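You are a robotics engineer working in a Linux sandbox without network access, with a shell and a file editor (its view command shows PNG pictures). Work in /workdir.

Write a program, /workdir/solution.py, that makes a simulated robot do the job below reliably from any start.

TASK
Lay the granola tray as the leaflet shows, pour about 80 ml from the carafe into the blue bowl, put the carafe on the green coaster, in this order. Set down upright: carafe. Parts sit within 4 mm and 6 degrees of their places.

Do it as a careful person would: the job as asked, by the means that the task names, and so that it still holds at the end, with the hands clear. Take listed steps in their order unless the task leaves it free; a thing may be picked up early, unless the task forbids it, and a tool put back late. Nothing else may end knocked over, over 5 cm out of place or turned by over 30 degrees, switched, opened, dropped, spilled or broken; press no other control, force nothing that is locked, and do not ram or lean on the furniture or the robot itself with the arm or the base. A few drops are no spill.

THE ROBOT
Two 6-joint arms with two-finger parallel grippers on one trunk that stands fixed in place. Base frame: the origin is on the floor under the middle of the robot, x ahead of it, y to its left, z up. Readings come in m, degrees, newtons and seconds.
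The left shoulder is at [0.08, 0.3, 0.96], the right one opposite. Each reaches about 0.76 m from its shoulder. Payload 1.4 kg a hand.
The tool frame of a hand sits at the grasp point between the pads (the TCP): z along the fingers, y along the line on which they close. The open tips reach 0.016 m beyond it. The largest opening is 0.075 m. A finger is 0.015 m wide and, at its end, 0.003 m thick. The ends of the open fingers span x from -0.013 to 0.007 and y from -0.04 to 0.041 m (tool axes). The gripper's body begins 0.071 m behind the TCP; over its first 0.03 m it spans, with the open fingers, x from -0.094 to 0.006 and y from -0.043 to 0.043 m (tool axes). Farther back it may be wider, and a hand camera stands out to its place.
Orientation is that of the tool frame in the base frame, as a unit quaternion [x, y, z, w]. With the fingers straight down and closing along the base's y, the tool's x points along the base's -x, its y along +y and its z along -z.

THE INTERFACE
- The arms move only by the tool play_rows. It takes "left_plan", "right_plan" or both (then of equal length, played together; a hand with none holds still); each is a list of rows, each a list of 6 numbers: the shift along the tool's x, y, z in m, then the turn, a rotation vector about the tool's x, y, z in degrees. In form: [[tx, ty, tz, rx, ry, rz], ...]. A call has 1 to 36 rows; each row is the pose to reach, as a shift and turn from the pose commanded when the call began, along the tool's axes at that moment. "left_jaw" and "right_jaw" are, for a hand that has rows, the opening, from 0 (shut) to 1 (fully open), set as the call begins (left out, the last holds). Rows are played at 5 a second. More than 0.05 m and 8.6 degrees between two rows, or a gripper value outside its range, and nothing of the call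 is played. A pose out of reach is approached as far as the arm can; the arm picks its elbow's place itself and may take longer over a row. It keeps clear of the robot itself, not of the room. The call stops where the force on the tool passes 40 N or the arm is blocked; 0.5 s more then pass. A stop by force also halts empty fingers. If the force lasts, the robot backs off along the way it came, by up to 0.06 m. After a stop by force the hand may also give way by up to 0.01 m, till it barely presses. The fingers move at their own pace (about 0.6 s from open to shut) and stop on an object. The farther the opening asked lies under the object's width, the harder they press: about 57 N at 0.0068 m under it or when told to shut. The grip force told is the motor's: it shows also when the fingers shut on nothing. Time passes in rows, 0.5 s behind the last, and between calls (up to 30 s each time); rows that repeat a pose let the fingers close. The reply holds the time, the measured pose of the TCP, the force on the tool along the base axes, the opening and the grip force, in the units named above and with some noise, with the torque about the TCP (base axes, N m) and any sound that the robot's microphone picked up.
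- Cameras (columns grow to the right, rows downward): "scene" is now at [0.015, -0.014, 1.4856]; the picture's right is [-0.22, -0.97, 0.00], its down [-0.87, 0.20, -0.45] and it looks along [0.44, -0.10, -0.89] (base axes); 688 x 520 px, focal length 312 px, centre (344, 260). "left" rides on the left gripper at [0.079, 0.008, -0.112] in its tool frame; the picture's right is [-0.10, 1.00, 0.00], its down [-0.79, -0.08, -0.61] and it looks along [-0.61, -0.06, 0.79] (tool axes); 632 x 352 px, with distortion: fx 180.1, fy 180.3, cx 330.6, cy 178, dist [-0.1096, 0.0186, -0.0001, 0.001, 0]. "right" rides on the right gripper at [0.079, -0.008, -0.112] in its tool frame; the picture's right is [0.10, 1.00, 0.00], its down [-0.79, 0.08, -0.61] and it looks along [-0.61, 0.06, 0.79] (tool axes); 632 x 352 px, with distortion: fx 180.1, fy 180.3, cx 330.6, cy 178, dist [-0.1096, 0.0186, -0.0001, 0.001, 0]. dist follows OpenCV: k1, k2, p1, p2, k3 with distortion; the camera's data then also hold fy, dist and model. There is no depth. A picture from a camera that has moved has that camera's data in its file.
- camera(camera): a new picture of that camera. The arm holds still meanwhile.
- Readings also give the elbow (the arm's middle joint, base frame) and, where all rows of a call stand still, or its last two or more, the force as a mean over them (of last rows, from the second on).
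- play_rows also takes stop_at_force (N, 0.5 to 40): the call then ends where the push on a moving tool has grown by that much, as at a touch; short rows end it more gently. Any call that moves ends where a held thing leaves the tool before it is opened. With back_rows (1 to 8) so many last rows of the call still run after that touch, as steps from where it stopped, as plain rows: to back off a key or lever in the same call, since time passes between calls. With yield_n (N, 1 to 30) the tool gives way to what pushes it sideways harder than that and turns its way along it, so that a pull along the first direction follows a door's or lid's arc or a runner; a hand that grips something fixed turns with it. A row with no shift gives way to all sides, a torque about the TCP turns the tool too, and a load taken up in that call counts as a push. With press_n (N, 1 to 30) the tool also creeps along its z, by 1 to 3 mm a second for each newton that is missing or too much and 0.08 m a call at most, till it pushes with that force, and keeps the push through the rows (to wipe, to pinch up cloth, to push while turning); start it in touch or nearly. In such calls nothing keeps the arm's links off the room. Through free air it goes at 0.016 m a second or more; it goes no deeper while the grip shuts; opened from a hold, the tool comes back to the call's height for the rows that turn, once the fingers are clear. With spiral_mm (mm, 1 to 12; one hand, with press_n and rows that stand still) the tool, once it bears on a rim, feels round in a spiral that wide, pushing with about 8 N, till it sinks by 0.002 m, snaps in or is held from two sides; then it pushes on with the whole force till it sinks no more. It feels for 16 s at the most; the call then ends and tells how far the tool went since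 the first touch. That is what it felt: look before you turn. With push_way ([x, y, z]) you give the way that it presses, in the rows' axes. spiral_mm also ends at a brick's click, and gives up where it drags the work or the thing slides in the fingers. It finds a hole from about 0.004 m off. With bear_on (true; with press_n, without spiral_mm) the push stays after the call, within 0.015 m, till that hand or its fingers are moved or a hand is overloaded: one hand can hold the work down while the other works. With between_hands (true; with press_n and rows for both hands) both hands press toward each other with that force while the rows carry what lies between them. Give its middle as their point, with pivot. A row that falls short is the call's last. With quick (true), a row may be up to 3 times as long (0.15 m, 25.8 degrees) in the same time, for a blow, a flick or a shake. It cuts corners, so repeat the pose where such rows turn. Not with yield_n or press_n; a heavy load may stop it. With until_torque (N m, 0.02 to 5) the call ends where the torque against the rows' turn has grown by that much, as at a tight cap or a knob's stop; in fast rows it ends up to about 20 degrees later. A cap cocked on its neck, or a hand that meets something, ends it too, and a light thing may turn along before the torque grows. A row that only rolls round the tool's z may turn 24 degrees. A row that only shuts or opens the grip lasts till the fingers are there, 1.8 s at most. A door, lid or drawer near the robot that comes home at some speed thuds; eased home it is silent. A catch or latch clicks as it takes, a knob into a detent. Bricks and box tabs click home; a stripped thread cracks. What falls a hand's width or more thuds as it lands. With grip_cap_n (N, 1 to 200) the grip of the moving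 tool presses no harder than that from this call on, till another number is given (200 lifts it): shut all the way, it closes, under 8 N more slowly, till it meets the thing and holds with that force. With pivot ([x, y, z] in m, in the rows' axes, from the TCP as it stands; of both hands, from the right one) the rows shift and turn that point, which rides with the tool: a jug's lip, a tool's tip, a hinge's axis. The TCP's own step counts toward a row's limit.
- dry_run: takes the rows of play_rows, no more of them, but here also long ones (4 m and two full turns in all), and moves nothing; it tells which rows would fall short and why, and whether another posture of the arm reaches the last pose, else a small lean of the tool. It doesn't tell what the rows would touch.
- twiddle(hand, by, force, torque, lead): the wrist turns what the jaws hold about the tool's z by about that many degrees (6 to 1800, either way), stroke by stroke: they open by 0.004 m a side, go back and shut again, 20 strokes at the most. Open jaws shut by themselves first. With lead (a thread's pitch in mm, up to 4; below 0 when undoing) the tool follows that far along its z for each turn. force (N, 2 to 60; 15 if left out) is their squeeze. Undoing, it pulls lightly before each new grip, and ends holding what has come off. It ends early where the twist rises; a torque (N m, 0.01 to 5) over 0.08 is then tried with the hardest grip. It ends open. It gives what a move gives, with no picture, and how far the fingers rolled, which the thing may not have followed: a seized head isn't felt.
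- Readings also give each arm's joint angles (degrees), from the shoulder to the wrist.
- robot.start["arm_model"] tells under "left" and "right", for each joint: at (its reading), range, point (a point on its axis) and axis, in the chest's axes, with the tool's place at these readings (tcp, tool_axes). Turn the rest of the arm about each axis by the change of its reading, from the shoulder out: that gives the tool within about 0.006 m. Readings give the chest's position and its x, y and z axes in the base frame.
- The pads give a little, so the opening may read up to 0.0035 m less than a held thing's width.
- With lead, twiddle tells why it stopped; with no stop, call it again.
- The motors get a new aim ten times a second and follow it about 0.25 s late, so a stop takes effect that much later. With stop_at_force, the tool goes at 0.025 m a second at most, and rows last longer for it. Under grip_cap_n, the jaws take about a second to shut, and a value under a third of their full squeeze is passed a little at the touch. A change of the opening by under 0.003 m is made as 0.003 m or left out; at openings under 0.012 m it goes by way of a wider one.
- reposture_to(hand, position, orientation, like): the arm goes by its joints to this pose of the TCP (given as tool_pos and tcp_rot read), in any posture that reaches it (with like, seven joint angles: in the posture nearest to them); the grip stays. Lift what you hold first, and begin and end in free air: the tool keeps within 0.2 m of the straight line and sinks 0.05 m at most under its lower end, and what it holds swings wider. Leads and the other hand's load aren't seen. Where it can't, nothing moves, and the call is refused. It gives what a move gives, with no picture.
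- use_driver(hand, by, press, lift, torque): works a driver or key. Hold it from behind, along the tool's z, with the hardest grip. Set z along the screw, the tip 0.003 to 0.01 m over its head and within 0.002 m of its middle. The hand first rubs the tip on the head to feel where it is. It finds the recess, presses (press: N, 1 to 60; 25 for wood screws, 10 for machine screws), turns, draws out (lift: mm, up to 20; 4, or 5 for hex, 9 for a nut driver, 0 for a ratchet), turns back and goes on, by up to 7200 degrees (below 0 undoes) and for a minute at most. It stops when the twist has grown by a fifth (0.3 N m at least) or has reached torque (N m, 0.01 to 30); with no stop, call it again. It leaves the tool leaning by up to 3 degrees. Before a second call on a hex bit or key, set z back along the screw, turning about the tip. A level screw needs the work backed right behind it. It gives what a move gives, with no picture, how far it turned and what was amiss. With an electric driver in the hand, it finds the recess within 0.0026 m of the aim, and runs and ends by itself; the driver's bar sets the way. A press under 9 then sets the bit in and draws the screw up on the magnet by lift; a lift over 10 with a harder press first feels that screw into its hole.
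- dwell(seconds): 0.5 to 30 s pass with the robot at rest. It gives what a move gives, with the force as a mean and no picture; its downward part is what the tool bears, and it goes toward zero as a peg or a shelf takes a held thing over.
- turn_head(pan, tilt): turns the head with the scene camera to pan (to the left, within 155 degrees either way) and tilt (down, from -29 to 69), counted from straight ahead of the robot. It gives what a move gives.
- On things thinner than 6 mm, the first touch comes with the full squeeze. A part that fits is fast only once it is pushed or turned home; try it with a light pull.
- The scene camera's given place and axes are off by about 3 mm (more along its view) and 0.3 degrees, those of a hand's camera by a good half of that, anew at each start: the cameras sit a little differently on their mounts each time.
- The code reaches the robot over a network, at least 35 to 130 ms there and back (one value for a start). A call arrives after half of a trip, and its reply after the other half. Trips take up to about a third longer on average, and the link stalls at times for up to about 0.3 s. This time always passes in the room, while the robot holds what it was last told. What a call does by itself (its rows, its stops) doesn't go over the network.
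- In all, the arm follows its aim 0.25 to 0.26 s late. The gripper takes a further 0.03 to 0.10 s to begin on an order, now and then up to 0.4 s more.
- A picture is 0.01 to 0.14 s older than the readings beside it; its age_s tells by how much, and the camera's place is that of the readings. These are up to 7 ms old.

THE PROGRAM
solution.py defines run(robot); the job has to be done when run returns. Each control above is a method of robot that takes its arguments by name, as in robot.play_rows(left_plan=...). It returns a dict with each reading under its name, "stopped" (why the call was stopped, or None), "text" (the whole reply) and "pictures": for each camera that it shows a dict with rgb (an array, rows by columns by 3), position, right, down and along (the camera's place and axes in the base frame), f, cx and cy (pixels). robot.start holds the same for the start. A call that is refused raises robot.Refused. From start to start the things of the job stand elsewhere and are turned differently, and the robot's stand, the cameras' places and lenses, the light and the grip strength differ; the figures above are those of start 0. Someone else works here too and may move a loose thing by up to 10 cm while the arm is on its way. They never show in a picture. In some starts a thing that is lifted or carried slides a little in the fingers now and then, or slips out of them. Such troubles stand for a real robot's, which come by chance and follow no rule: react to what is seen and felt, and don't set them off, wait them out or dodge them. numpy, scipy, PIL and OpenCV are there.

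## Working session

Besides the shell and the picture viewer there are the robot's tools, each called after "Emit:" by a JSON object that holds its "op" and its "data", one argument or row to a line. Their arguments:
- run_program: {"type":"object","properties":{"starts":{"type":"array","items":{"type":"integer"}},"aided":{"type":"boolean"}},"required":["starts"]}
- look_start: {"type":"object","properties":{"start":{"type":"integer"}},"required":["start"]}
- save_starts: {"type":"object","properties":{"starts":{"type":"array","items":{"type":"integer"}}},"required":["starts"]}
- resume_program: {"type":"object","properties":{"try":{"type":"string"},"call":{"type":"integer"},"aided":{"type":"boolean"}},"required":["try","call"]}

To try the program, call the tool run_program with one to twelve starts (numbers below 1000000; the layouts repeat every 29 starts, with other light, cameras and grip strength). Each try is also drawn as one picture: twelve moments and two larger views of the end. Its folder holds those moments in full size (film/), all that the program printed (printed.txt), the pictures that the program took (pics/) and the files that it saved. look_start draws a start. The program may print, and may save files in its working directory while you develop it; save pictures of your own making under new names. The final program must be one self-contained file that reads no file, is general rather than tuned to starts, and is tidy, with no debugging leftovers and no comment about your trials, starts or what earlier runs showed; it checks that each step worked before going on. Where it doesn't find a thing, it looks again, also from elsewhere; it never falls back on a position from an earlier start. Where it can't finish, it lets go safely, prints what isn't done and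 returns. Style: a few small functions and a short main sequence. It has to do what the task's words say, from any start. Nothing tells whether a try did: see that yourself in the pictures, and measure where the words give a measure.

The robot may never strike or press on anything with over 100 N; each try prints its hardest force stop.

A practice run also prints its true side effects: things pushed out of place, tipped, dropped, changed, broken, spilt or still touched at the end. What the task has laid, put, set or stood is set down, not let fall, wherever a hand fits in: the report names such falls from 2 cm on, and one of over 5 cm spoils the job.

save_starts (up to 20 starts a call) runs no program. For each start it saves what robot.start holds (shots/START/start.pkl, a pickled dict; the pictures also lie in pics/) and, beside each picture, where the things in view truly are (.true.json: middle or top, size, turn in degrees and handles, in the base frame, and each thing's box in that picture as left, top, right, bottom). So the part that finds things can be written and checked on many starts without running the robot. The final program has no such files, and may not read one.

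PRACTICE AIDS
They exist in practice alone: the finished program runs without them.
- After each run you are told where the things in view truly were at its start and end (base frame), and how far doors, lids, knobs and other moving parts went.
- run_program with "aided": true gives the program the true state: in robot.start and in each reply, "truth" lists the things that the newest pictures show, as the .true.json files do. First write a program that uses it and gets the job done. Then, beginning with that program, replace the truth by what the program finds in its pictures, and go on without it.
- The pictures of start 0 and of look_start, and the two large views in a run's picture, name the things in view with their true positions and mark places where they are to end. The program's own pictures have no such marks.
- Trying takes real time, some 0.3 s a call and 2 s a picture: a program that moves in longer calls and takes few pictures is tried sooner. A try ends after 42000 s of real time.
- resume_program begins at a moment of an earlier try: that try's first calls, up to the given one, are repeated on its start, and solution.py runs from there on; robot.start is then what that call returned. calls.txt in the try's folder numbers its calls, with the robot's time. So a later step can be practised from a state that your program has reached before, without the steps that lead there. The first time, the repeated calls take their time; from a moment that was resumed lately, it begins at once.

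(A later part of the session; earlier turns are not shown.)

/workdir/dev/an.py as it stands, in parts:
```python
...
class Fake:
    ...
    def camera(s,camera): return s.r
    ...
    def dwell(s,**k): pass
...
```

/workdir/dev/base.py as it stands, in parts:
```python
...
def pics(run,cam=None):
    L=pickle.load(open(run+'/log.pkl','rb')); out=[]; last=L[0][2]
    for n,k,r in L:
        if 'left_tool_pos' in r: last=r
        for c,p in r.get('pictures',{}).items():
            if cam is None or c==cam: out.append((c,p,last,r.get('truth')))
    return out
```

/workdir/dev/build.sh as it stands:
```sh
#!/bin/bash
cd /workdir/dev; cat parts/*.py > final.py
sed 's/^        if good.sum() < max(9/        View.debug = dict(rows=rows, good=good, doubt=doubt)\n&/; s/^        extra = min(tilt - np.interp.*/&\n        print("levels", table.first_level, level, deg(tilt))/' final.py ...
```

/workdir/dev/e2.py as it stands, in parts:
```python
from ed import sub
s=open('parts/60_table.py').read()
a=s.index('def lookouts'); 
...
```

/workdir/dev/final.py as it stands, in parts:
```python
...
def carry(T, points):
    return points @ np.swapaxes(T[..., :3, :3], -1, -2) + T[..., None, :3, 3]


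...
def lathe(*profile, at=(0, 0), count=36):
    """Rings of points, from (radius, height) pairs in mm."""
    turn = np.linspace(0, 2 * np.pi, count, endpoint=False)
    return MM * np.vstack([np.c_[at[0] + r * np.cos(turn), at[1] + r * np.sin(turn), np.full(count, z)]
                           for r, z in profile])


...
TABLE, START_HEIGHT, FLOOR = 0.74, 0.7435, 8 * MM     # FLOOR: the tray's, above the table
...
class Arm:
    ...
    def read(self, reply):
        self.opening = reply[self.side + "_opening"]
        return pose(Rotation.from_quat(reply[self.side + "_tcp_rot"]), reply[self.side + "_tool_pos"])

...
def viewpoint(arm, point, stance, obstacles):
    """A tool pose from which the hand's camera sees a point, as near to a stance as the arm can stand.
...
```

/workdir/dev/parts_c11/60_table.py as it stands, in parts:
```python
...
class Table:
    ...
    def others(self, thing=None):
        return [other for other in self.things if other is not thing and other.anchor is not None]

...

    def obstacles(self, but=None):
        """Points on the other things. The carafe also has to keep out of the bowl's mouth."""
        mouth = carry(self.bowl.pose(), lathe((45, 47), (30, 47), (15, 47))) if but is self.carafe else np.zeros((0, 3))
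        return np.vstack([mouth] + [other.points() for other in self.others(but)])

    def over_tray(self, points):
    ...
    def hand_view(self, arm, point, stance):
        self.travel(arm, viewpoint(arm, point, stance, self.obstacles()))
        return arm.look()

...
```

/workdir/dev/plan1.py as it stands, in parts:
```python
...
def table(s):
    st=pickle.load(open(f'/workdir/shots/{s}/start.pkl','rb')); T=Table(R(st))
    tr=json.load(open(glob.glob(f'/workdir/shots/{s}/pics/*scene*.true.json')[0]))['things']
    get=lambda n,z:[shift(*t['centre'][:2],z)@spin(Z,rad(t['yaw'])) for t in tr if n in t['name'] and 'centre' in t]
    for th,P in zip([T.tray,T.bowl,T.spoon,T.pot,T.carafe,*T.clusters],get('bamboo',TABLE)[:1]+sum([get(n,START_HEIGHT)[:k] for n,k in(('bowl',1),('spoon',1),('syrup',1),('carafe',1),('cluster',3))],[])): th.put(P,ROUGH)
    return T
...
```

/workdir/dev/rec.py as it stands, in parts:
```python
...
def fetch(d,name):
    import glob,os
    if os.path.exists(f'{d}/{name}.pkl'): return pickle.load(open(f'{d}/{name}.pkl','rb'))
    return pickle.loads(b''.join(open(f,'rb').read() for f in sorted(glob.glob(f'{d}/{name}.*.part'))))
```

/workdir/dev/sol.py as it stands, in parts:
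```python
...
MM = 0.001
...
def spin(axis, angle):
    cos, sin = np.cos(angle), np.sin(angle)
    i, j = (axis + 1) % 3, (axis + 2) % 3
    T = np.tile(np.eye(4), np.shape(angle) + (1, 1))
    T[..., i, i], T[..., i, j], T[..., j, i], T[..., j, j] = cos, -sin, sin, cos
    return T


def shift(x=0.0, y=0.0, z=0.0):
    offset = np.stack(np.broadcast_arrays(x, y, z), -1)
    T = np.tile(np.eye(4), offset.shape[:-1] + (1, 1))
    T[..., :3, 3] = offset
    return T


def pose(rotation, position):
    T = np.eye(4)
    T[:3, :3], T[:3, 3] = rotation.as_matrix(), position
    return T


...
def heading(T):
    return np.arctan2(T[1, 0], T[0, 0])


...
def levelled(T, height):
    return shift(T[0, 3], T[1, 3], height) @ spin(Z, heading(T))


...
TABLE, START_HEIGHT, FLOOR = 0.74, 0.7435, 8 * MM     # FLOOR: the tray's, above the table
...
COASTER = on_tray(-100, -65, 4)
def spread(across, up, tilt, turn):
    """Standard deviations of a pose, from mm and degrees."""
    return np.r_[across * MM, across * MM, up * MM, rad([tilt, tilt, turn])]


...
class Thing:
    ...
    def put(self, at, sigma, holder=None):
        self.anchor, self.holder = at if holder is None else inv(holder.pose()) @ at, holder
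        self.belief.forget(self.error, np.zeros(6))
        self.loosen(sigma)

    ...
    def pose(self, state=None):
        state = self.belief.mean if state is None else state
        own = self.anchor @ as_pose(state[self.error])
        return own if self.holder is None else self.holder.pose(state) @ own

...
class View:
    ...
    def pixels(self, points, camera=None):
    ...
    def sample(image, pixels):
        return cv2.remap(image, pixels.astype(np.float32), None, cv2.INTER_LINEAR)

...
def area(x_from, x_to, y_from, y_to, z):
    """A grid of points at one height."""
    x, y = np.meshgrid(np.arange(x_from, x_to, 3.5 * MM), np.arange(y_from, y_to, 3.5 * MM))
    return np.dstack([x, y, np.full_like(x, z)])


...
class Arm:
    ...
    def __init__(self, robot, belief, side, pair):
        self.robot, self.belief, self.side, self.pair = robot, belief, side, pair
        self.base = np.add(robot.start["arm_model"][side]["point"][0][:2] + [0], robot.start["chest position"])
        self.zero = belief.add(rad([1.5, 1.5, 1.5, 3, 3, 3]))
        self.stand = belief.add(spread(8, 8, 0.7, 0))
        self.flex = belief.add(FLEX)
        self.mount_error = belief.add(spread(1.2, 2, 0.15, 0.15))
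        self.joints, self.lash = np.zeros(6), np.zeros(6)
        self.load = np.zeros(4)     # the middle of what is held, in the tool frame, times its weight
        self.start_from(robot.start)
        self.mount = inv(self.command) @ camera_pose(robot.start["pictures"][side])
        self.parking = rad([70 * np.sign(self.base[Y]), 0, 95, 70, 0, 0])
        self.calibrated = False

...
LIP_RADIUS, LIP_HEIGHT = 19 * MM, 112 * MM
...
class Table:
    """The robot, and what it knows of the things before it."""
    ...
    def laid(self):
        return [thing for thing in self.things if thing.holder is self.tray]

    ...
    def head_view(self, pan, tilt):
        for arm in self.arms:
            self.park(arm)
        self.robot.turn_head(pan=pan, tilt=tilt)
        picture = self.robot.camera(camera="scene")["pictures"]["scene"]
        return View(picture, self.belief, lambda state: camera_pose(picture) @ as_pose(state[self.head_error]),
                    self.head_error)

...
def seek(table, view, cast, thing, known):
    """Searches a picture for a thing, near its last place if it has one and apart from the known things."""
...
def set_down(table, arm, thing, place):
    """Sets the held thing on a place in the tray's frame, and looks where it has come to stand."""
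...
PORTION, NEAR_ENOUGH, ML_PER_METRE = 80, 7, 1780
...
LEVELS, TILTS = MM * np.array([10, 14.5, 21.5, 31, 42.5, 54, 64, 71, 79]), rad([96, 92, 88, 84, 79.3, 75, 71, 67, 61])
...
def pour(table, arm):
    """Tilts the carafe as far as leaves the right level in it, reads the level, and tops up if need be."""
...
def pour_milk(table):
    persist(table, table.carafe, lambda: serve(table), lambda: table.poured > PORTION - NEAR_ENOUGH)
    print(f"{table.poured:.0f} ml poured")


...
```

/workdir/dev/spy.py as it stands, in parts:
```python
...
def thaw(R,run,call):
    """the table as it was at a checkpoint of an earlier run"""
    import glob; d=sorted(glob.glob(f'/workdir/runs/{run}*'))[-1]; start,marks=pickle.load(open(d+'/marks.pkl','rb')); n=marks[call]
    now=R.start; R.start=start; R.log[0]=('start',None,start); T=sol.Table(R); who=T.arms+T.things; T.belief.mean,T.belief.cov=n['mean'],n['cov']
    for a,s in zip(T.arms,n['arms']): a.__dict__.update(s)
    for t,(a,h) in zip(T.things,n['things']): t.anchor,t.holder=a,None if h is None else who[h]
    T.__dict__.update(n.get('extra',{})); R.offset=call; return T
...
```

View /workdir/dev/a.png

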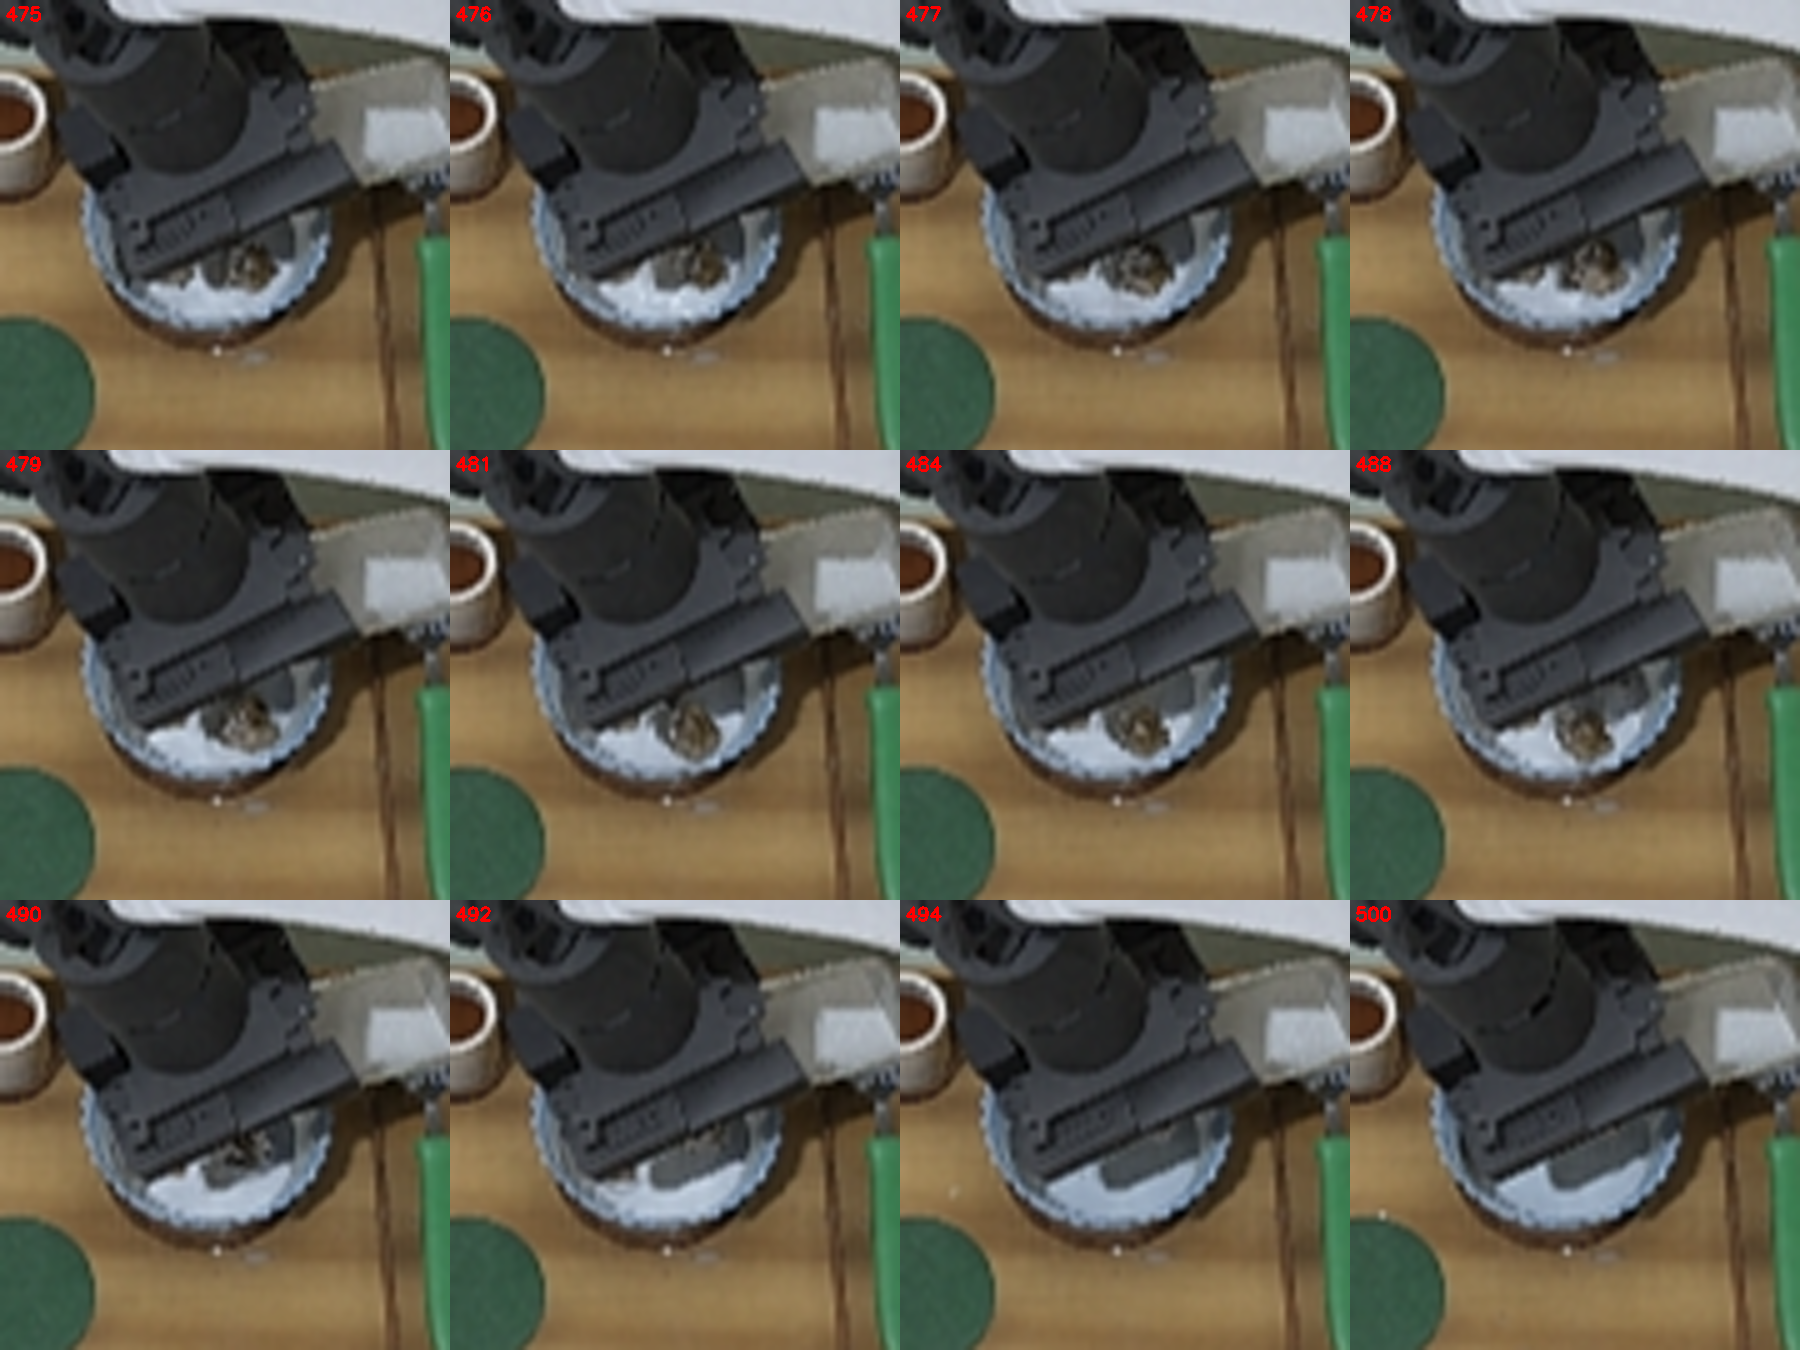

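```bash
cd /workdir/dev && cat spy.py; ls ../runs | sed 's/_start.*//' | uniq -c | awk '{printf "%s:%s ",$2,$1}'; echo; for r in $(ls -d ../runs/*/ | awk -F'_start' '!s[$1]++'); do echo -n "$(basename $r) "; grep -ho "tip(.*plan, tilt, [0-9.]*)" $r/solution.py | head -1; done | grep tip; for p in parts_c5 parts_c6 parts_c7 parts_c8 parts_c9 parts_c10; do echo $p; grep -h "tip(table" $p/80_pour.py; done; nproc
```

```text
"""logging round the program: every call, every fit with the truth beside it"""
import sys,pickle,traceback; sys.path.insert(0,'/workdir/dev')
import numpy as np, sol
from rec import Rec,dump
def snapshot(T,v,th):
    who=T.arms+T.things
    return dict(mean=T.belief.mean.copy(),cov=T.belief.cov.astype(np.float32),arms=[(a.joints.copy(),a.opening) for a in T.arms],
        things=[(t.anchor,None if t.holder is None else who.index(t.holder)) for t in T.things],i=T.things.index(th))
def freeze(T):
    who=T.arms+T.things
    return dict(mean=T.belief.mean.copy(),cov=T.belief.cov.copy(),arms=[{k:v for k,v in a.__dict__.items() if k not in('robot','belief','pair')} for a in T.arms],
        things=[(t.anchor,None if t.holder is None else who.index(t.holder)) for t in T.things],extra={k:v for k,v in T.__dict__.items() if isinstance(v,(float,int,np.ndarray))})
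def thaw(R,run,call):
    """the table as it was at a checkpoint of an earlier run"""
    import glob; d=sorted(glob.glob(f'/workdir/runs/{run}*'))[-1]; start,marks=pickle.load(open(d+'/marks.pkl','rb')); n=marks[call]
    now=R.start; R.start=start; R.log[0]=('start',None,start); T=sol.Table(R); who=T.arms+T.things; T.belief.mean,T.belief.cov=n['mean'],n['cov']
    for a,s in zip(T.arms,n['arms']): a.__dict__.update(s)
    for t,(a,h) in zip(T.things,n['things']): t.anchor,t.holder=a,None if h is None else who[h]
    T.__dict__.update(n.get('extra',{})); R.offset=call; return T
def wrap(robot):
    R=Rec(robot); R.fits=[]; R.events=[]; R.marks={}; R.offset=0
    fit=sol.View.fit
    def spy(v,th,*a,**k):
        sol.View.debug=None; before=th.pose(); T=R.table; snap=snapshot(T,v,th); ok=fit(v,th,*a,**k)
        R.fits.append(dict(snap=snap,call=max(i for i,x in enumerate(R.log) if x[0]=='camera'),name=th.kind.name,ok=ok,before=before,pose=th.pose(),cam=v.pose(),debug=sol.View.debug,
            held=isinstance(th.holder,sol.Arm),tray=T.tray.pose() if T else None,sd=np.sqrt(np.diag(th.belief.cov)[th.error]),tools=[a.pose() for a in T.arms] if T else None))
        return ok
    sol.View.fit=spy
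    init=sol.Table.__init__
    def made(s,*a,**k): init(s,*a,**k); R.table=s
    sol.Table.__init__=made
    def log(name):
        f=getattr(sol,name)
        def g(*a,**k):
            import copy; R.marks[R.offset+len(R.log)-1]=copy.deepcopy(freeze(R.table))
            R.events.append((len(R.log)-1,name,[x.kind.name if isinstance(x,sol.Thing) else x.side if isinstance(x,sol.Arm) else x for x in a if not isinstance(x,sol.Table)]))
            try: return f(*a,**k)
            except sol.Trouble as e: R.events.append((len(R.log)-1,'TROUBLE '+name,str(e))); raise
        setattr(sol,name,g)
    settle=sol.Arm.settle
    def settled(a,target,tol,point=np.eye(4)):
        n=len(R.log); g0=sol.gap(a.pose()@point,target); settle(a,target,tol,point)
        R.events.append((len(R.log)-1,'settle',dict(n=len(R.log)-n,g0=g0,g1=sol.gap(a.pose()@point,target),tol=tol,side=a.side)))
    sol.Arm.settle=settled
    sol.mark=lambda:print('mark',R.offset+len(R.log)-1)
    for n in ('mark','survey','pick','set_down','release','lay','pour','serve','look_over','let_go'): log(n)
    return R
def go(robot,main):
    R=wrap(robot)
    try: main(R)
    except Exception: e=sys.exc_info(); print('EXC',repr(e[1]),[(f.name,f.lineno) for f in traceback.extract_tb(e[2]) if 'sol' in f.filename][-3:])
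    finally:
        for n,k,r in R.log:
            if n not in ('camera','start'): r.pop('pictures',None)
        R.save(); pickle.dump((R.start,R.marks),open('marks.pkl','wb')); dump((R.fits,R.events),'fits')
003:1 004:1 005:1 006:2 007:1 008:1 009:8 010:1 011:1 012:1 013:1 014:1 015:1 016:1 017:1 018:1 019:1 020:1 021:3 022:4 023:4 024:6 025:4 026:4 027:6 028:6 029:8 030:10 031:10 032:2 033:5 034:1 035:1 036:10 037:3 039:12 040:12 041:10 042:4 043:10 044:10 045:1 046:1 047:1 
003_start6 004_start0 005_start7 006_start2 007_start10 008_start5 009_start0 010_start14 011_start18 012_start18 013_start18 014_start15 015_start15 016_start15 017_start15 018_start15 019_start15 020_start15 021_start0 022_start1 023_start0 024_start0 025_start13 026_start13 027_start12 028_start16 029_start16 030_start33 031_start101 tip(table, arm, plan, tilt, 8)
032_start106 033_start102 034_start109 035_start109 036_start111 tip(table, arm, plan, tilt, 8)
037_start112 039_start105 040_start105 041_start121 tip(table, arm, plan, tilt, 8)
042_start124 043_start131 tip(table, arm, plan, tilt, 8)
044_start141 tip(table, arm, plan, tilt, 8)
045_start146 tip(table, arm, plan, tilt, 8)
046_start146 tip(table, arm, plan, tilt, 8)
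047_start146 tip(table, arm, plan, tilt, 8)
parts_c5
def tip(table, arm, plan, tilt, speed):
    tip(table, arm, plan, rad(tilt), 22)
        tip(table, arm, plan, tilt, 8)
parts_c6
def tip(table, arm, plan, tilt, speed):
    tip(table, arm, plan, rad(tilt), 22)
        tip(table, arm, plan, tilt, 8)
parts_c7
def tip(table, arm, plan, tilt, speed):
    tip(table, arm, plan, rad(tilt), 22)
        tip(table, arm, plan, tilt, 8)
parts_c8
def tip(table, arm, plan, tilt, speed):
    tip(table, arm, plan, rad(tilt), 22)
        tip(table, arm, plan, tilt, 8)
parts_c9
def tip(table, arm, plan, tilt, speed):
    tip(table, arm, plan, rad(tilt), 22)
        tip(table, arm, plan, tilt, 8)
parts_c10
def tip(table, arm, plan, tilt, speed):
    tip(table, arm, plan, rad(tilt), 22)
        tip(table, arm, plan, tilt, 8)
2grep: ../runs/003_start6//solution.py: No such file or directory
```

```bash
cd /workdir/dev && cat rec.py | head -40; ./build.sh; cat > harness.py <<'E'
"""rebuilds a table from the truth in the middle of a try (both arms parked, after a head picture)"""
import numpy as np, sol as S
from sol import *
def true_pose(t,z): return shift(t['centre'][0],t['centre'][1],z)@spin(Z,rad(t['yaw']))
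def rebuild(robot):
    truth=robot.start['truth']; pics=dict(robot.start['pictures'])
    for side in ('left','right'): pics[side]=robot.camera(camera=side)['pictures'][side]
    st=dict(robot.dwell(seconds=0.5)); st['arm_model']=robot.start['arm_model']; st['pictures']=pics; robot.start=st
    robot.log[0]=('start',None,st)
    T=S.Table(robot); by=lambda n:[t for t in truth if n in t['name']]
    T.tray.put(true_pose(by('bamboo')[0],TABLE),spread(2,0,0,1))
    for th,t,z in [(T.bowl,by('bowl')[0],0),(T.spoon,by('spoon')[0],0),(T.pot,by('pot')[0],0)]+[(c,t,4*MM) for c,t in zip(T.clusters,by('cluster'))]:
        th.put(true_pose(t,TABLE+FLOOR+z),spread(1,.2,.2,1),T.tray); th.origin=th.pose()
    view=T.head_view(0,62); top=view.pixels(area(0.25,0.75,-0.7,0.55,TABLE)); cast=np.median(view.sample(view.tone,top)[view.sample(view.free,top)>0.99],0)
    S.seek(T,view,cast,T.leaflet,T.laid()); return T
def clusters(robot):
    r=[x[2] for x in robot.log if x[2] and x[2].get('truth') and sum('cluster' in t['name'] for t in x[2]['truth'])==3]
    return [(*np.round(np.array(t['centre'])*1e3).astype(int).tolist(),round(t['yaw'])) for t in r[-1]['truth'] if 'cluster' in t['name']]
E
head -5 short.txt > hd.txt; cat hd.txt - > ../solution.py <<'E'
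import harness as H
def run(robot): tr.go(robot,main)
def main(robot):
    t=H.rebuild(robot); print(H.clusters(robot)); S.pour_milk(t); print(H.clusters(robot))
E
```

```text
import pickle
class Rec:
    """logging proxy round the robot"""
    def __init__(s,robot):
        s.r=robot; s.start=robot.start; s.Refused=robot.Refused; s.log=[('start',None,robot.start)]
    def __getattr__(s,name):
        f=getattr(s.r,name)
        def call(**k):
            r=f(**k); s.log.append((name,k,r)); return r
        return call
    def save(s): dump(s.log,'log')

def dump(obj,name):
    b=pickle.dumps(obj)
    for i in range(0,len(b),30_000_000): open('%s.%d.part'%(name,i//30_000_000),'wb').write(b[i:i+30_000_000])
def fetch(d,name):
    import glob,os
    if os.path.exists(f'{d}/{name}.pkl'): return pickle.load(open(f'{d}/{name}.pkl','rb'))
    return pickle.loads(b''.join(open(f,'rb').read() for f in sorted(glob.glob(f'{d}/{name}.*.part'))))
```

Emit:
{"op": "resume_program", "data": {
  "try": "044_start146",
  "call": 400,
  "aided": true
}}

```text
start 146: the program ran to its end; ended at 1590 s after 367 calls; force stops 0; side effects: none; picture: runs/048_start146/film.png
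truly, at the start (base frame, m): blue bowl middle [0.458, 0.287, 0.768], turned -79.0 degrees; breakfast spoon middle [0.332, -0.368, 0.754], turned -171.0 degrees; syrup pot middle [0.419, -0.47, 0.766], turned 99.0 degrees; large granola cluster middle [0.304, 0.375, 0.755], turned -79.0 degrees; large granola cluster middle [0.298, 0.302, 0.755], turned -29.0 degrees; large granola cluster middle [0.331, 0.238, 0.755], turned 21.0 degrees; bamboo granola tray middle [0.346, -0.048, 0.75], turned -91.0 degrees; carafe middle [0.278, -0.508, 0.8], turned 99.0 degrees; green coaster top [0.282, 0.053, 0.752], turned 89.0 degrees; breakfast parts tray middle [0.391, 0.32, 0.745], turned -79.0 degrees; breakfast fittings tray middle [0.344, -0.442, 0.745], turned 99.0 degrees; breakfast leaflet middle [0.684, -0.045, 0.873], turned -92.0 degrees
truly, at the end (base frame, m): blue bowl middle [0.357, -0.044, 0.772], turned -115.0 degrees; breakfast spoon middle [0.346, -0.157, 0.758], turned 0.0 degrees; syrup pot middle [0.416, 0.06, 0.77], turned -122.0 degrees; large granola cluster middle [0.378, -0.044, 0.763], turned -175.0 degrees; large granola cluster middle [0.348, -0.027, 0.763], turned 1.0 degrees; large granola cluster middle [0.349, -0.059, 0.763], turned -8.0 degrees; bamboo granola tray middle [0.347, -0.048, 0.75], turned -91.0 degrees; carafe middle [0.278, -0.508, 0.8], turned 99.0 degrees; green coaster top [0.283, 0.053, 0.752], turned 89.0 degrees; breakfast leaflet middle [0.684, -0.045, 0.873], turned -92.0 degrees; breakfast fittings tray middle [0.344, -0.442, 0.745], turned 99.0 degrees; breakfast parts tray middle [0.391, 0.32, 0.745], turned -79.0 degrees
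[(379, -42, 763, -175), (349, -25, 763, 1), (350, -57, 763, -8)]
not found: carafe; looking again
not found: carafe; looking again
not found: carafe; looking again
not found: carafe; looking again
not found: carafe; looking again
not found: carafe; looking again
not found: carafe; looking again
not found: carafe; looking again
not found: carafe; looking again
EXC Trouble('it did not work with the carafe') [('main', 9), ('pour_milk', 1347), ('persist', 1214)]
```

```bash
cd /workdir/dev && cp final.py ../solution.py; ls ../runs | tail -1; ls ../runs/048*
```

```text
048_start146
calls.txt
film
film.png
fits.0.part
log.0.part
log.1.part
log.2.part
log.3.part
log.4.part
marks.pkl
pics
printed.txt
solution.py
```

```bash
cd /workdir/dev && cat > bm.py <<'E'
import sys; from rec import fetch; from sol import *
np.set_printoptions(precision=3,suppress=True,linewidth=200)
d=sys.argv[1]; log=fetch(d,'log'); fits,ev=fetch(d,'fits'); last=None
for i,(n,k,r) in enumerate(log):
    b=[t for t in r.get('truth') or [] if 'bowl' in t['name']]
    if b and b[0]['centre']!=last:
        last=b[0]['centre']; print(i,n,last)
        for j in range(max(i-4,1),i+1):
            q=log[j][2]; print('   ',j,log[j][0],{a:(len(v) if isinstance(v,list) else v) for a,v in (log[j][1] or {}).items()},q.get('left_tool_pos'),q.get('right_tool_pos'),q.get('stopped'))
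print([e[:2] for e in ev][:12])
E
python bm.py ../runs/048_start146 | cut -c1-220
```

```text
0 start [0.358, -0.042, 0.772]
113 play_rows [0.357, -0.042, 0.772]
    109 camera {'camera': 'right'} None None None
    110 dwell {'seconds': 0.5} [0.1537, 0.5766, 1.0172] [0.3356, -0.0579, 0.8429] None
    111 play_rows {'right_plan': 28} [0.1536, 0.5768, 1.0173] [0.3396, -0.0352, 0.8156] None
    112 camera {'camera': 'right'} None None None
    113 play_rows {'right_plan': 26} [0.1536, 0.577, 1.0174] [0.1552, -0.5723, 1.0138] None
152 play_rows [0.357, -0.044, 0.772]
    148 play_rows {'right_plan': 16} [0.1544, 0.577, 1.0179] [0.3348, -0.0588, 0.8429] None
    149 camera {'camera': 'right'} None None None
    150 play_rows {'right_plan': 28} [0.1545, 0.577, 1.018] [0.3394, -0.0354, 0.8154] None
    151 camera {'camera': 'right'} None None None
    152 play_rows {'right_plan': 26} [0.1544, 0.5772, 1.0181] [0.1547, -0.5727, 1.0138] None
[(5, 'survey'), (53, 'TROUBLE survey'), (53, 'let_go'), (55, 'survey'), (92, 'TROUBLE survey'), (92, 'let_go'), (92, 'survey'), (138, 'TROUBLE survey'), (138, 'let_go'), (138, 'survey'), (175, 'TROUBLE survey'), (175, 'l
```

```bash
cd /workdir/dev && rm -f ../runs/048_start146/log.*.part && python - <<'E'
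import re
f='parts/60_table.py'; s=open(f).read()
old='''    def obstacles(self, but=None):
        """Points on the other things. The carafe also has to keep out of the bowl's mouth."""
        mouth = carry(self.bowl.pose(), lathe((45, 47), (30, 47), (15, 47))) if but is self.carafe else np.zeros((0, 3))
        return np.vstack([mouth] + [other.points() for other in self.others(but)])
'''
new='''    def obstacles(self, but=None, looking=False):
        """Points on the other things. The carafe and a hand that only looks also keep out of the bowl's mouth."""
        points = [other.points() for other in self.others(but)]
        if (looking or but is self.carafe) and self.bowl in self.others():
            points.append(carry(self.bowl.pose(), lathe((45, 47), (30, 47), (15, 47))))
        return np.vstack(points)
'''
assert old in s; s=s.replace(old,new)
old='viewpoint(arm, point, stance, self.obstacles())'; assert old in s; s=s.replace(old,'viewpoint(arm, point, stance, self.obstacles(looking=True))')
open(f,'w').write(s)
f='harness.py'; s=open(f).read()
s=s.replace("    view=T.head_view","    T.carafe.put(true_pose(by('carafe')[0],START_HEIGHT),spread(10,.7,.3,6))\n    view=T.head_view")
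open(f,'w').write(s)
E
grep -n "obstacles(" final.py | wc -l; ./build.sh; cat hd.txt - > ../solution.py <<'E'
import harness as H
def run(robot): tr.go(robot,main)
def main(robot):
    t=H.rebuild(robot); print(H.clusters(robot)); S.pour_milk(t); print(H.clusters(robot))
E
```

```text
10
```

Emit:
{"op": "resume_program", "data": {
  "try": "044_start146",
  "call": 400,
  "aided": true
}}

```text
start 146: the program ran to its end; ended at 826 s after 91 calls; force stops 0; side effects: none; picture: runs/049_start146/film.png
truly, at the start (base frame, m): blue bowl middle [0.458, 0.287, 0.768], turned -79.0 degrees; breakfast spoon middle [0.332, -0.368, 0.754], turned -171.0 degrees; syrup pot middle [0.419, -0.47, 0.766], turned 99.0 degrees; large granola cluster middle [0.304, 0.375, 0.755], turned -79.0 degrees; large granola cluster middle [0.298, 0.302, 0.755], turned -29.0 degrees; large granola cluster middle [0.331, 0.238, 0.755], turned 21.0 degrees; bamboo granola tray middle [0.346, -0.048, 0.75], turned -91.0 degrees; carafe middle [0.278, -0.508, 0.8], turned 99.0 degrees; green coaster top [0.282, 0.053, 0.752], turned 89.0 degrees; breakfast parts tray middle [0.391, 0.32, 0.745], turned -79.0 degrees; breakfast fittings tray middle [0.344, -0.442, 0.745], turned 99.0 degrees; breakfast leaflet middle [0.684, -0.045, 0.873], turned -92.0 degrees
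truly, at the end (base frame, m): blue bowl middle [0.358, -0.042, 0.772], turned -115.0 degrees; breakfast spoon middle [0.346, -0.157, 0.758], turned 0.0 degrees; syrup pot middle [0.416, 0.06, 0.77], turned -122.0 degrees; large granola cluster middle [0.379, -0.042, 0.763], turned -175.0 degrees; large granola cluster middle [0.349, -0.025, 0.763], turned 1.0 degrees; large granola cluster middle [0.35, -0.057, 0.763], turned -7.0 degrees; bamboo granola tray middle [0.347, -0.048, 0.75], turned -91.0 degrees; carafe middle [0.283, 0.053, 0.808], turned -68.0 degrees; breakfast parts tray middle [0.391, 0.32, 0.745], turned -79.0 degrees; breakfast leaflet middle [0.684, -0.045, 0.873], turned -92.0 degrees
[(379, -42, 763, -175), (349, -25, 763, 1), (350, -57, 763, -8)]
levels 0.0695 0.038 81.32051783097216
levels 0.0695 0.024 86.89457485922917
81 ml poured
[(379, -42, 763, -175), (349, -25, 763, 1), (350, -57, 763, -7)]
```

```bash
cd /workdir/dev && cp final_c12_start.py ../solution.py; ls ../runs | tail -1; python - <<'E'
from rec import fetch
import glob,pickle
d=sorted(glob.glob('../runs/*'))[-1]; fits,ev=fetch(d,'fits'); print([e[:2] for e in ev if e[1]!='settle'])
E
```

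```text
049_start146
[(5, 'survey'), (7, 'serve'), (7, 'pick'), (34, 'pour'), (62, 'set_down'), (84, 'release'), (87, 'look_over')]
```

```bash
cd /workdir/dev && cat > pourtest.py <<'E'
import numpy as np, sol as S, harness as H
from sol import *
def go(tr,R,run,mark,speed,height=60,ahead=0,aside=0):
    t=tr.thaw(R,run,mark); arm=t.carafe.holder; t.carafe.origin=t.carafe.pose(); t.first_level=None
    tip=S.tip
    def tipped(bowl,way,side,tilts):
        return (shift(*bowl[:3,3])@spin(Z,way)@shift(ahead*MM,aside*MM,height*MM)@spin(Y,tilts)@shift(-LIP_RADIUS,0,-LIP_HEIGHT)@spin(Z,-side))
    def mytip(table,arm,plan,tilt,sp):
        if sp!=8: return tip(table,arm,plan,tilt,sp)
        keep=S.tipped; S.tipped=tipped; level=table.first_level-table.poured/ML_PER_METRE
        tip(table,arm,plan,np.interp(level,LEVELS,TILTS)-rad(6),10); tip(table,arm,plan,tilt,speed); S.tipped=keep
        seen=[H.clusters(R)]
        for _ in range(3): R.dwell(seconds=0.5); seen.append(H.clusters(R))
        print('way %.0f'%deg(plan[0]),'lip',(inv(table.bowl.pose())@table.carafe.pose()@spin(Z,plan[1])@[LIP_RADIUS,0,LIP_HEIGHT,1])[2].round(3),*dict.fromkeys(map(str,seen)))
    S.tip=mytip
    S.pour(t,arm); S.set_down(t,arm,t.carafe,COASTER@levelled(inv(t.tray.pose())@t.carafe.pose(),0)@shift(*-(inv(levelled(inv(t.tray.pose())@t.carafe.pose(),0))@np.eye(4))[:3,3]*-1) if 0 else COASTER@spin(Z,heading(inv(t.tray.pose())@t.carafe.pose())))
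    print('%.0f ml'%t.poured,H.clusters(R))
E
cat > mk.sh <<'E'
#!/bin/bash
cd /workdir/dev; cat hd.txt - > ../solution.py <<F
import pourtest
def run(robot): tr.go(robot,lambda R:pourtest.go(tr,R,$1))
F
E
chmod +x mk.sh; ./mk.sh "'049',34,20"
```

```text
(no output)
```

Emit:
{"op": "resume_program", "data": {
  "try": "049_start146",
  "call": 434,
  "aided": true
}}

```text
start 146: the program ran to its end; ended at 838 s after 74 calls; force stops 0; side effects: none; picture: runs/050_start146/film.png
truly, at the start (base frame, m): blue bowl middle [0.458, 0.287, 0.768], turned -79.0 degrees; breakfast spoon middle [0.332, -0.368, 0.754], turned -171.0 degrees; syrup pot middle [0.419, -0.47, 0.766], turned 99.0 degrees; large granola cluster middle [0.304, 0.375, 0.755], turned -79.0 degrees; large granola cluster middle [0.298, 0.302, 0.755], turned -29.0 degrees; large granola cluster middle [0.331, 0.238, 0.755], turned 21.0 degrees; bamboo granola tray middle [0.346, -0.048, 0.75], turned -91.0 degrees; carafe middle [0.278, -0.508, 0.8], turned 99.0 degrees; green coaster top [0.282, 0.053, 0.752], turned 89.0 degrees; breakfast parts tray middle [0.391, 0.32, 0.745], turned -79.0 degrees; breakfast fittings tray middle [0.344, -0.442, 0.745], turned 99.0 degrees; breakfast leaflet middle [0.684, -0.045, 0.873], turned -92.0 degrees
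truly, at the end (base frame, m): blue bowl middle [0.359, -0.04, 0.772], turned -112.0 degrees; breakfast spoon middle [0.346, -0.157, 0.758], turned 0.0 degrees; syrup pot middle [0.416, 0.06, 0.77], turned -122.0 degrees; large granola cluster middle [0.381, -0.039, 0.763], turned -172.0 degrees; large granola cluster middle [0.35, -0.023, 0.763], turned 4.0 degrees; large granola cluster middle [0.352, -0.056, 0.763], turned -5.0 degrees; bamboo granola tray middle [0.347, -0.048, 0.75], turned -91.0 degrees; carafe middle [0.28, 0.048, 0.808], turned -45.0 degrees; breakfast parts tray middle [0.391, 0.32, 0.745], turned -79.0 degrees; breakfast leaflet middle [0.684, -0.045, 0.873], turned -92.0 degrees
way 110 lip 0.08 [(379, -42, 763, -175), (349, -25, 763, 1), (350, -57, 763, -8)]
levels 0.0695 0.0365 81.32051783097216
way 110 lip 0.071 [(379, -42, 763, -175), (349, -25, 763, 1), (350, -57, 763, -8)]
levels 0.0695 0.0235 86.2815313809683
82 ml [(381, -39, 763, -172), (350, -23, 763, 4), (352, -56, 763, -5)]
```

```bash
cd /workdir/dev; ./mk.sh "'049',34,2"
```

```text
(no output)
```

Emit:
{"op": "resume_program", "data": {
  "try": "049_start146",
  "call": 434,
  "aided": true
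}}

```text
start 146: the program ran to its end; ended at 846 s after 65 calls; force stops 0; side effects: none; picture: runs/051_start146/film.png
truly, at the start (base frame, m): blue bowl middle [0.458, 0.287, 0.768], turned -79.0 degrees; breakfast spoon middle [0.332, -0.368, 0.754], turned -171.0 degrees; syrup pot middle [0.419, -0.47, 0.766], turned 99.0 degrees; large granola cluster middle [0.304, 0.375, 0.755], turned -79.0 degrees; large granola cluster middle [0.298, 0.302, 0.755], turned -29.0 degrees; large granola cluster middle [0.331, 0.238, 0.755], turned 21.0 degrees; bamboo granola tray middle [0.346, -0.048, 0.75], turned -91.0 degrees; carafe middle [0.278, -0.508, 0.8], turned 99.0 degrees; green coaster top [0.282, 0.053, 0.752], turned 89.0 degrees; breakfast parts tray middle [0.391, 0.32, 0.745], turned -79.0 degrees; breakfast fittings tray middle [0.344, -0.442, 0.745], turned 99.0 degrees; breakfast leaflet middle [0.684, -0.045, 0.873], turned -92.0 degrees
truly, at the end (base frame, m): blue bowl middle [0.359, -0.043, 0.772], turned -116.0 degrees; breakfast spoon middle [0.346, -0.157, 0.758], turned 0.0 degrees; syrup pot middle [0.416, 0.06, 0.77], turned -122.0 degrees; large granola cluster middle [0.38, -0.043, 0.763], turned -176.0 degrees; large granola cluster middle [0.35, -0.025, 0.763], turned 0.0 degrees; large granola cluster middle [0.35, -0.058, 0.763], turned -9.0 degrees; bamboo granola tray middle [0.347, -0.048, 0.75], turned -91.0 degrees; carafe middle [0.28, 0.048, 0.808], turned -46.0 degrees; breakfast parts tray middle [0.391, 0.32, 0.745], turned -79.0 degrees; breakfast leaflet middle [0.684, -0.045, 0.873], turned -92.0 degrees
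way 110 lip 0.077 [(379, -42, 763, -175), (349, -25, 763, 1), (350, -57, 763, -8)]
levels 0.0695 0.034 81.32051783097216
way 110 lip 0.072 [(379, -42, 763, -175), (349, -25, 763, 1), (350, -57, 763, -8)]
levels 0.0695 0.0275 85.25979225053352
75 ml [(380, -43, 763, -176), (350, -25, 763, 0), (350, -58, 763, -9)]
```

```bash
cd /workdir/dev && cp final_c12_start.py ../solution.py; ls ../runs | tail -2
```

```text
050_start146
051_start146
```

```bash
cd /workdir/dev && python bm.py ../runs/050_start146 | cut -c1-150 | grep -v "^    "; python bm.py ../runs/051_start146 | cut -c1-150 | grep -v "^    "; python lu.py 044_start144 468:2 475:10 477 485:10 487 489 2>&1 | tail -8; ls ../runs/044_start144/pics | grep png | sort -n | tail -18 | tr '\n' ' '
```

```text
0 start [0.358, -0.042, 0.772]
64 play_rows [0.36, -0.04, 0.772]
67 play_rows [0.36, -0.041, 0.773]
68 play_rows [0.359, -0.04, 0.772]
[(0, 'pour'), (43, 'set_down'), (51, 'settle'), (61, 'settle'), (67, 'settle'), (67, 'release'), (70, 'look_over')]
0 start [0.358, -0.042, 0.772]
54 play_rows [0.359, -0.043, 0.772]
56 play_rows [0.359, -0.043, 0.773]
58 play_rows [0.359, -0.044, 0.774]
60 play_rows [0.359, -0.043, 0.772]
[(0, 'pour'), (37, 'set_down'), (45, 'settle'), (53, 'settle'), (58, 'settle'), (58, 'release'), (61, 'look_over')]
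                                   ~~~~~~^^^^^^^^^^^^^^^^^^^
  File "/workdir/dev/lu.py", line 10, in fitted
    p,side=pic(d,n); cam=camera_pose(p); tool=cam@inv(mount(side)); best=None
           ~~~^^^^^
  File "/workdir/dev/lu.py", line 6, in pic
    f=glob.glob(f'{d}/pics/{int(n):03d}_*.png')[0]; p=json.load(open(f[:-3]+'json')); p['rgb']=cv2.imread(f)[...,::-1]; return p,'left' if 'left' in f else 'right'
      ~~~~~~~~~~~~~~~~~~~~~~~~~~~~~~~~~~~~~~~~~^^^
IndexError: list index out of range
460_right.png 462_right.png 463_right.png 468_right.png 470_right.png 473_right.png 475_right.png 477_right.png 479_right.png 483_right.png 485_right.png 487_right.png 490_right.png 492_right.png 498_right.png 502_right.png 510_right.png 512_right.png 
```

View /workdir/dev/a.png

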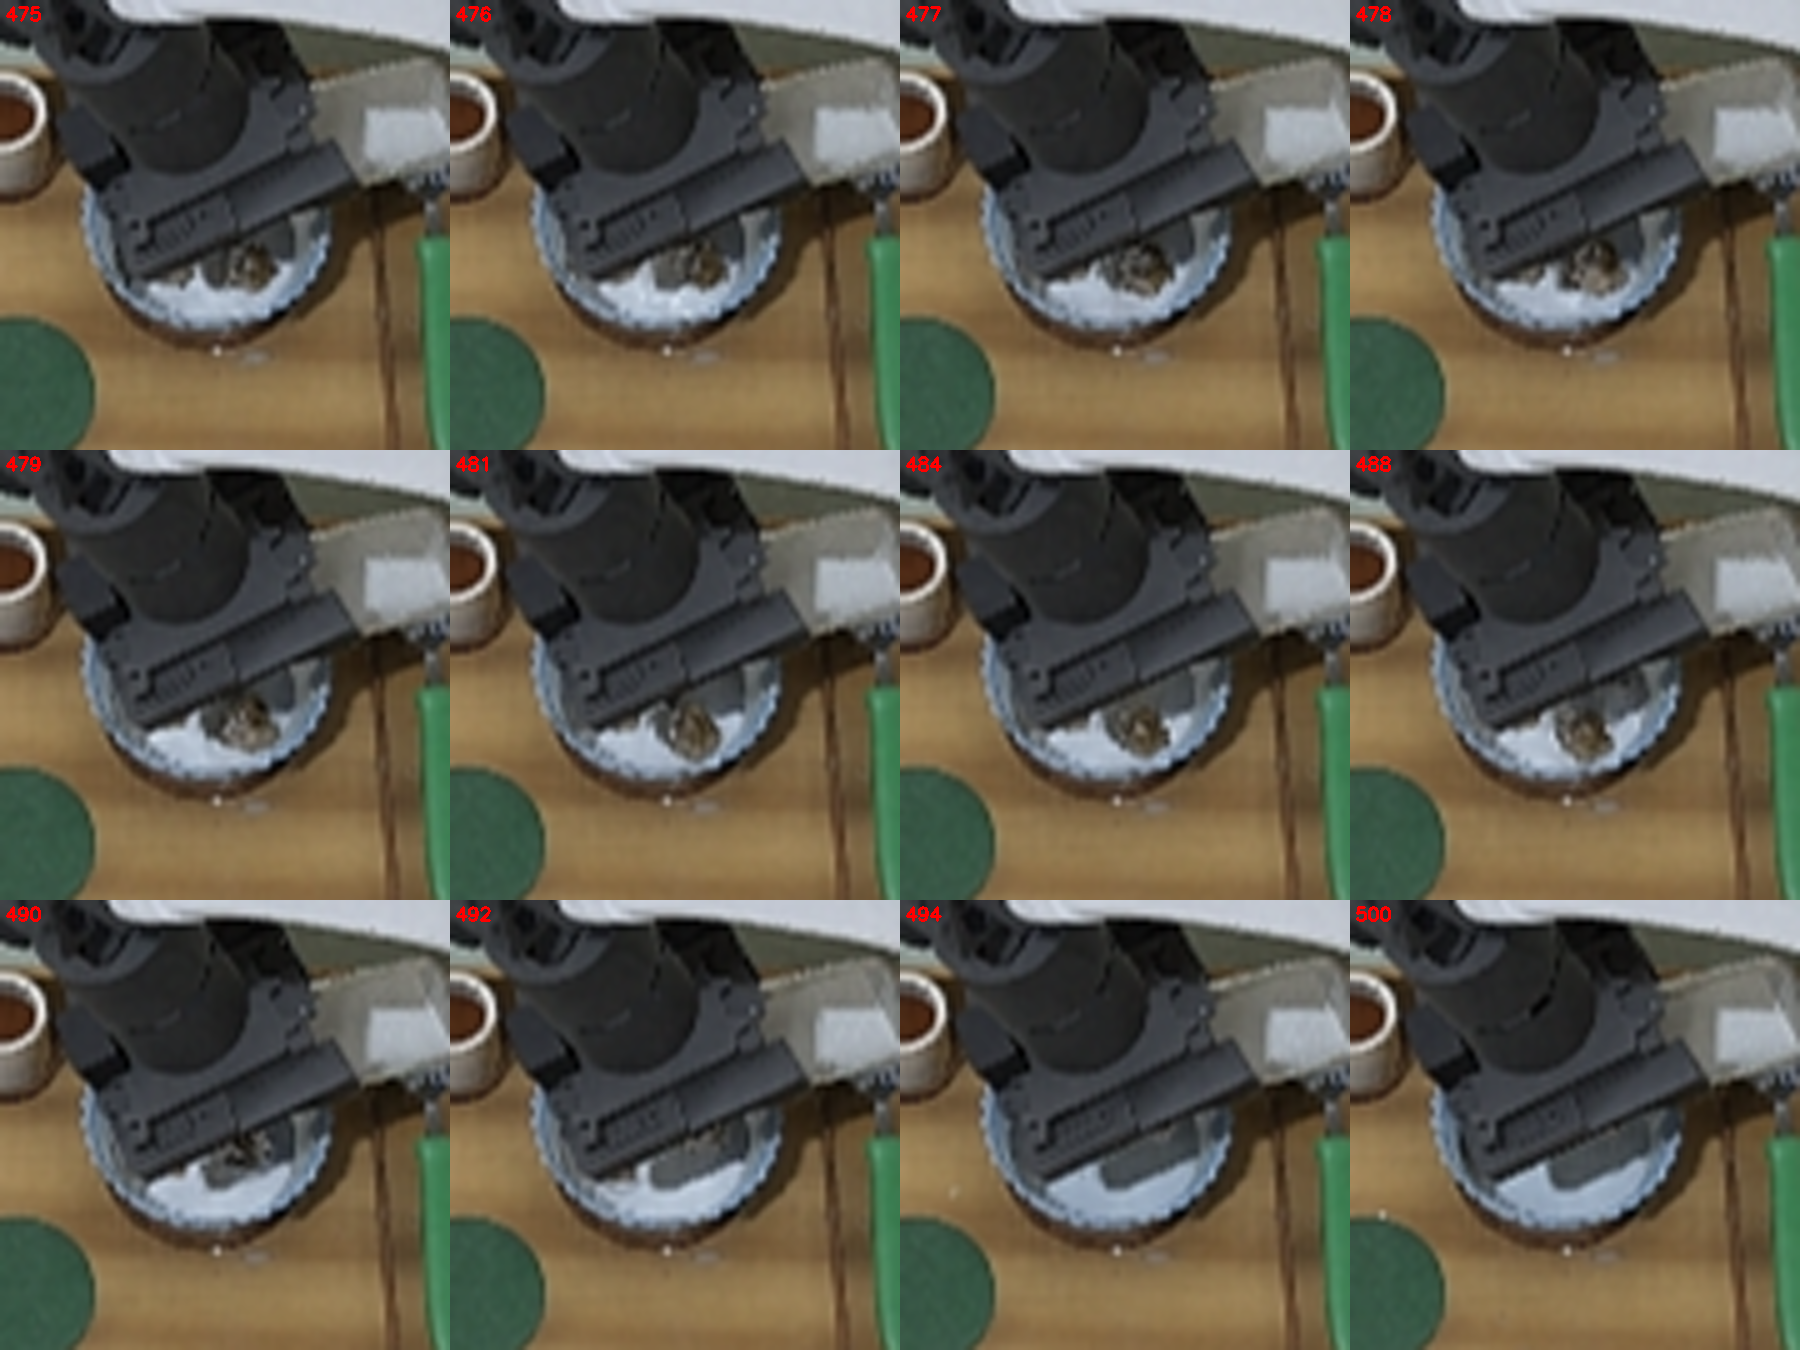

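```bash
cd /workdir/dev && rm -f ../runs/05[01]_start146/log.*.part; python lu.py 044_start144 463 468:2 475:10 477 485:10 487 490 492 2>&1 | tail -8
```

```text
463 76 70.5
468:2 69 67.0
475:10 79 40.5
477 68 29.500000000000004
485:10 78 29.500000000000004
487 70 22.5
490 90 29.500000000000004
492 89 25.0
```

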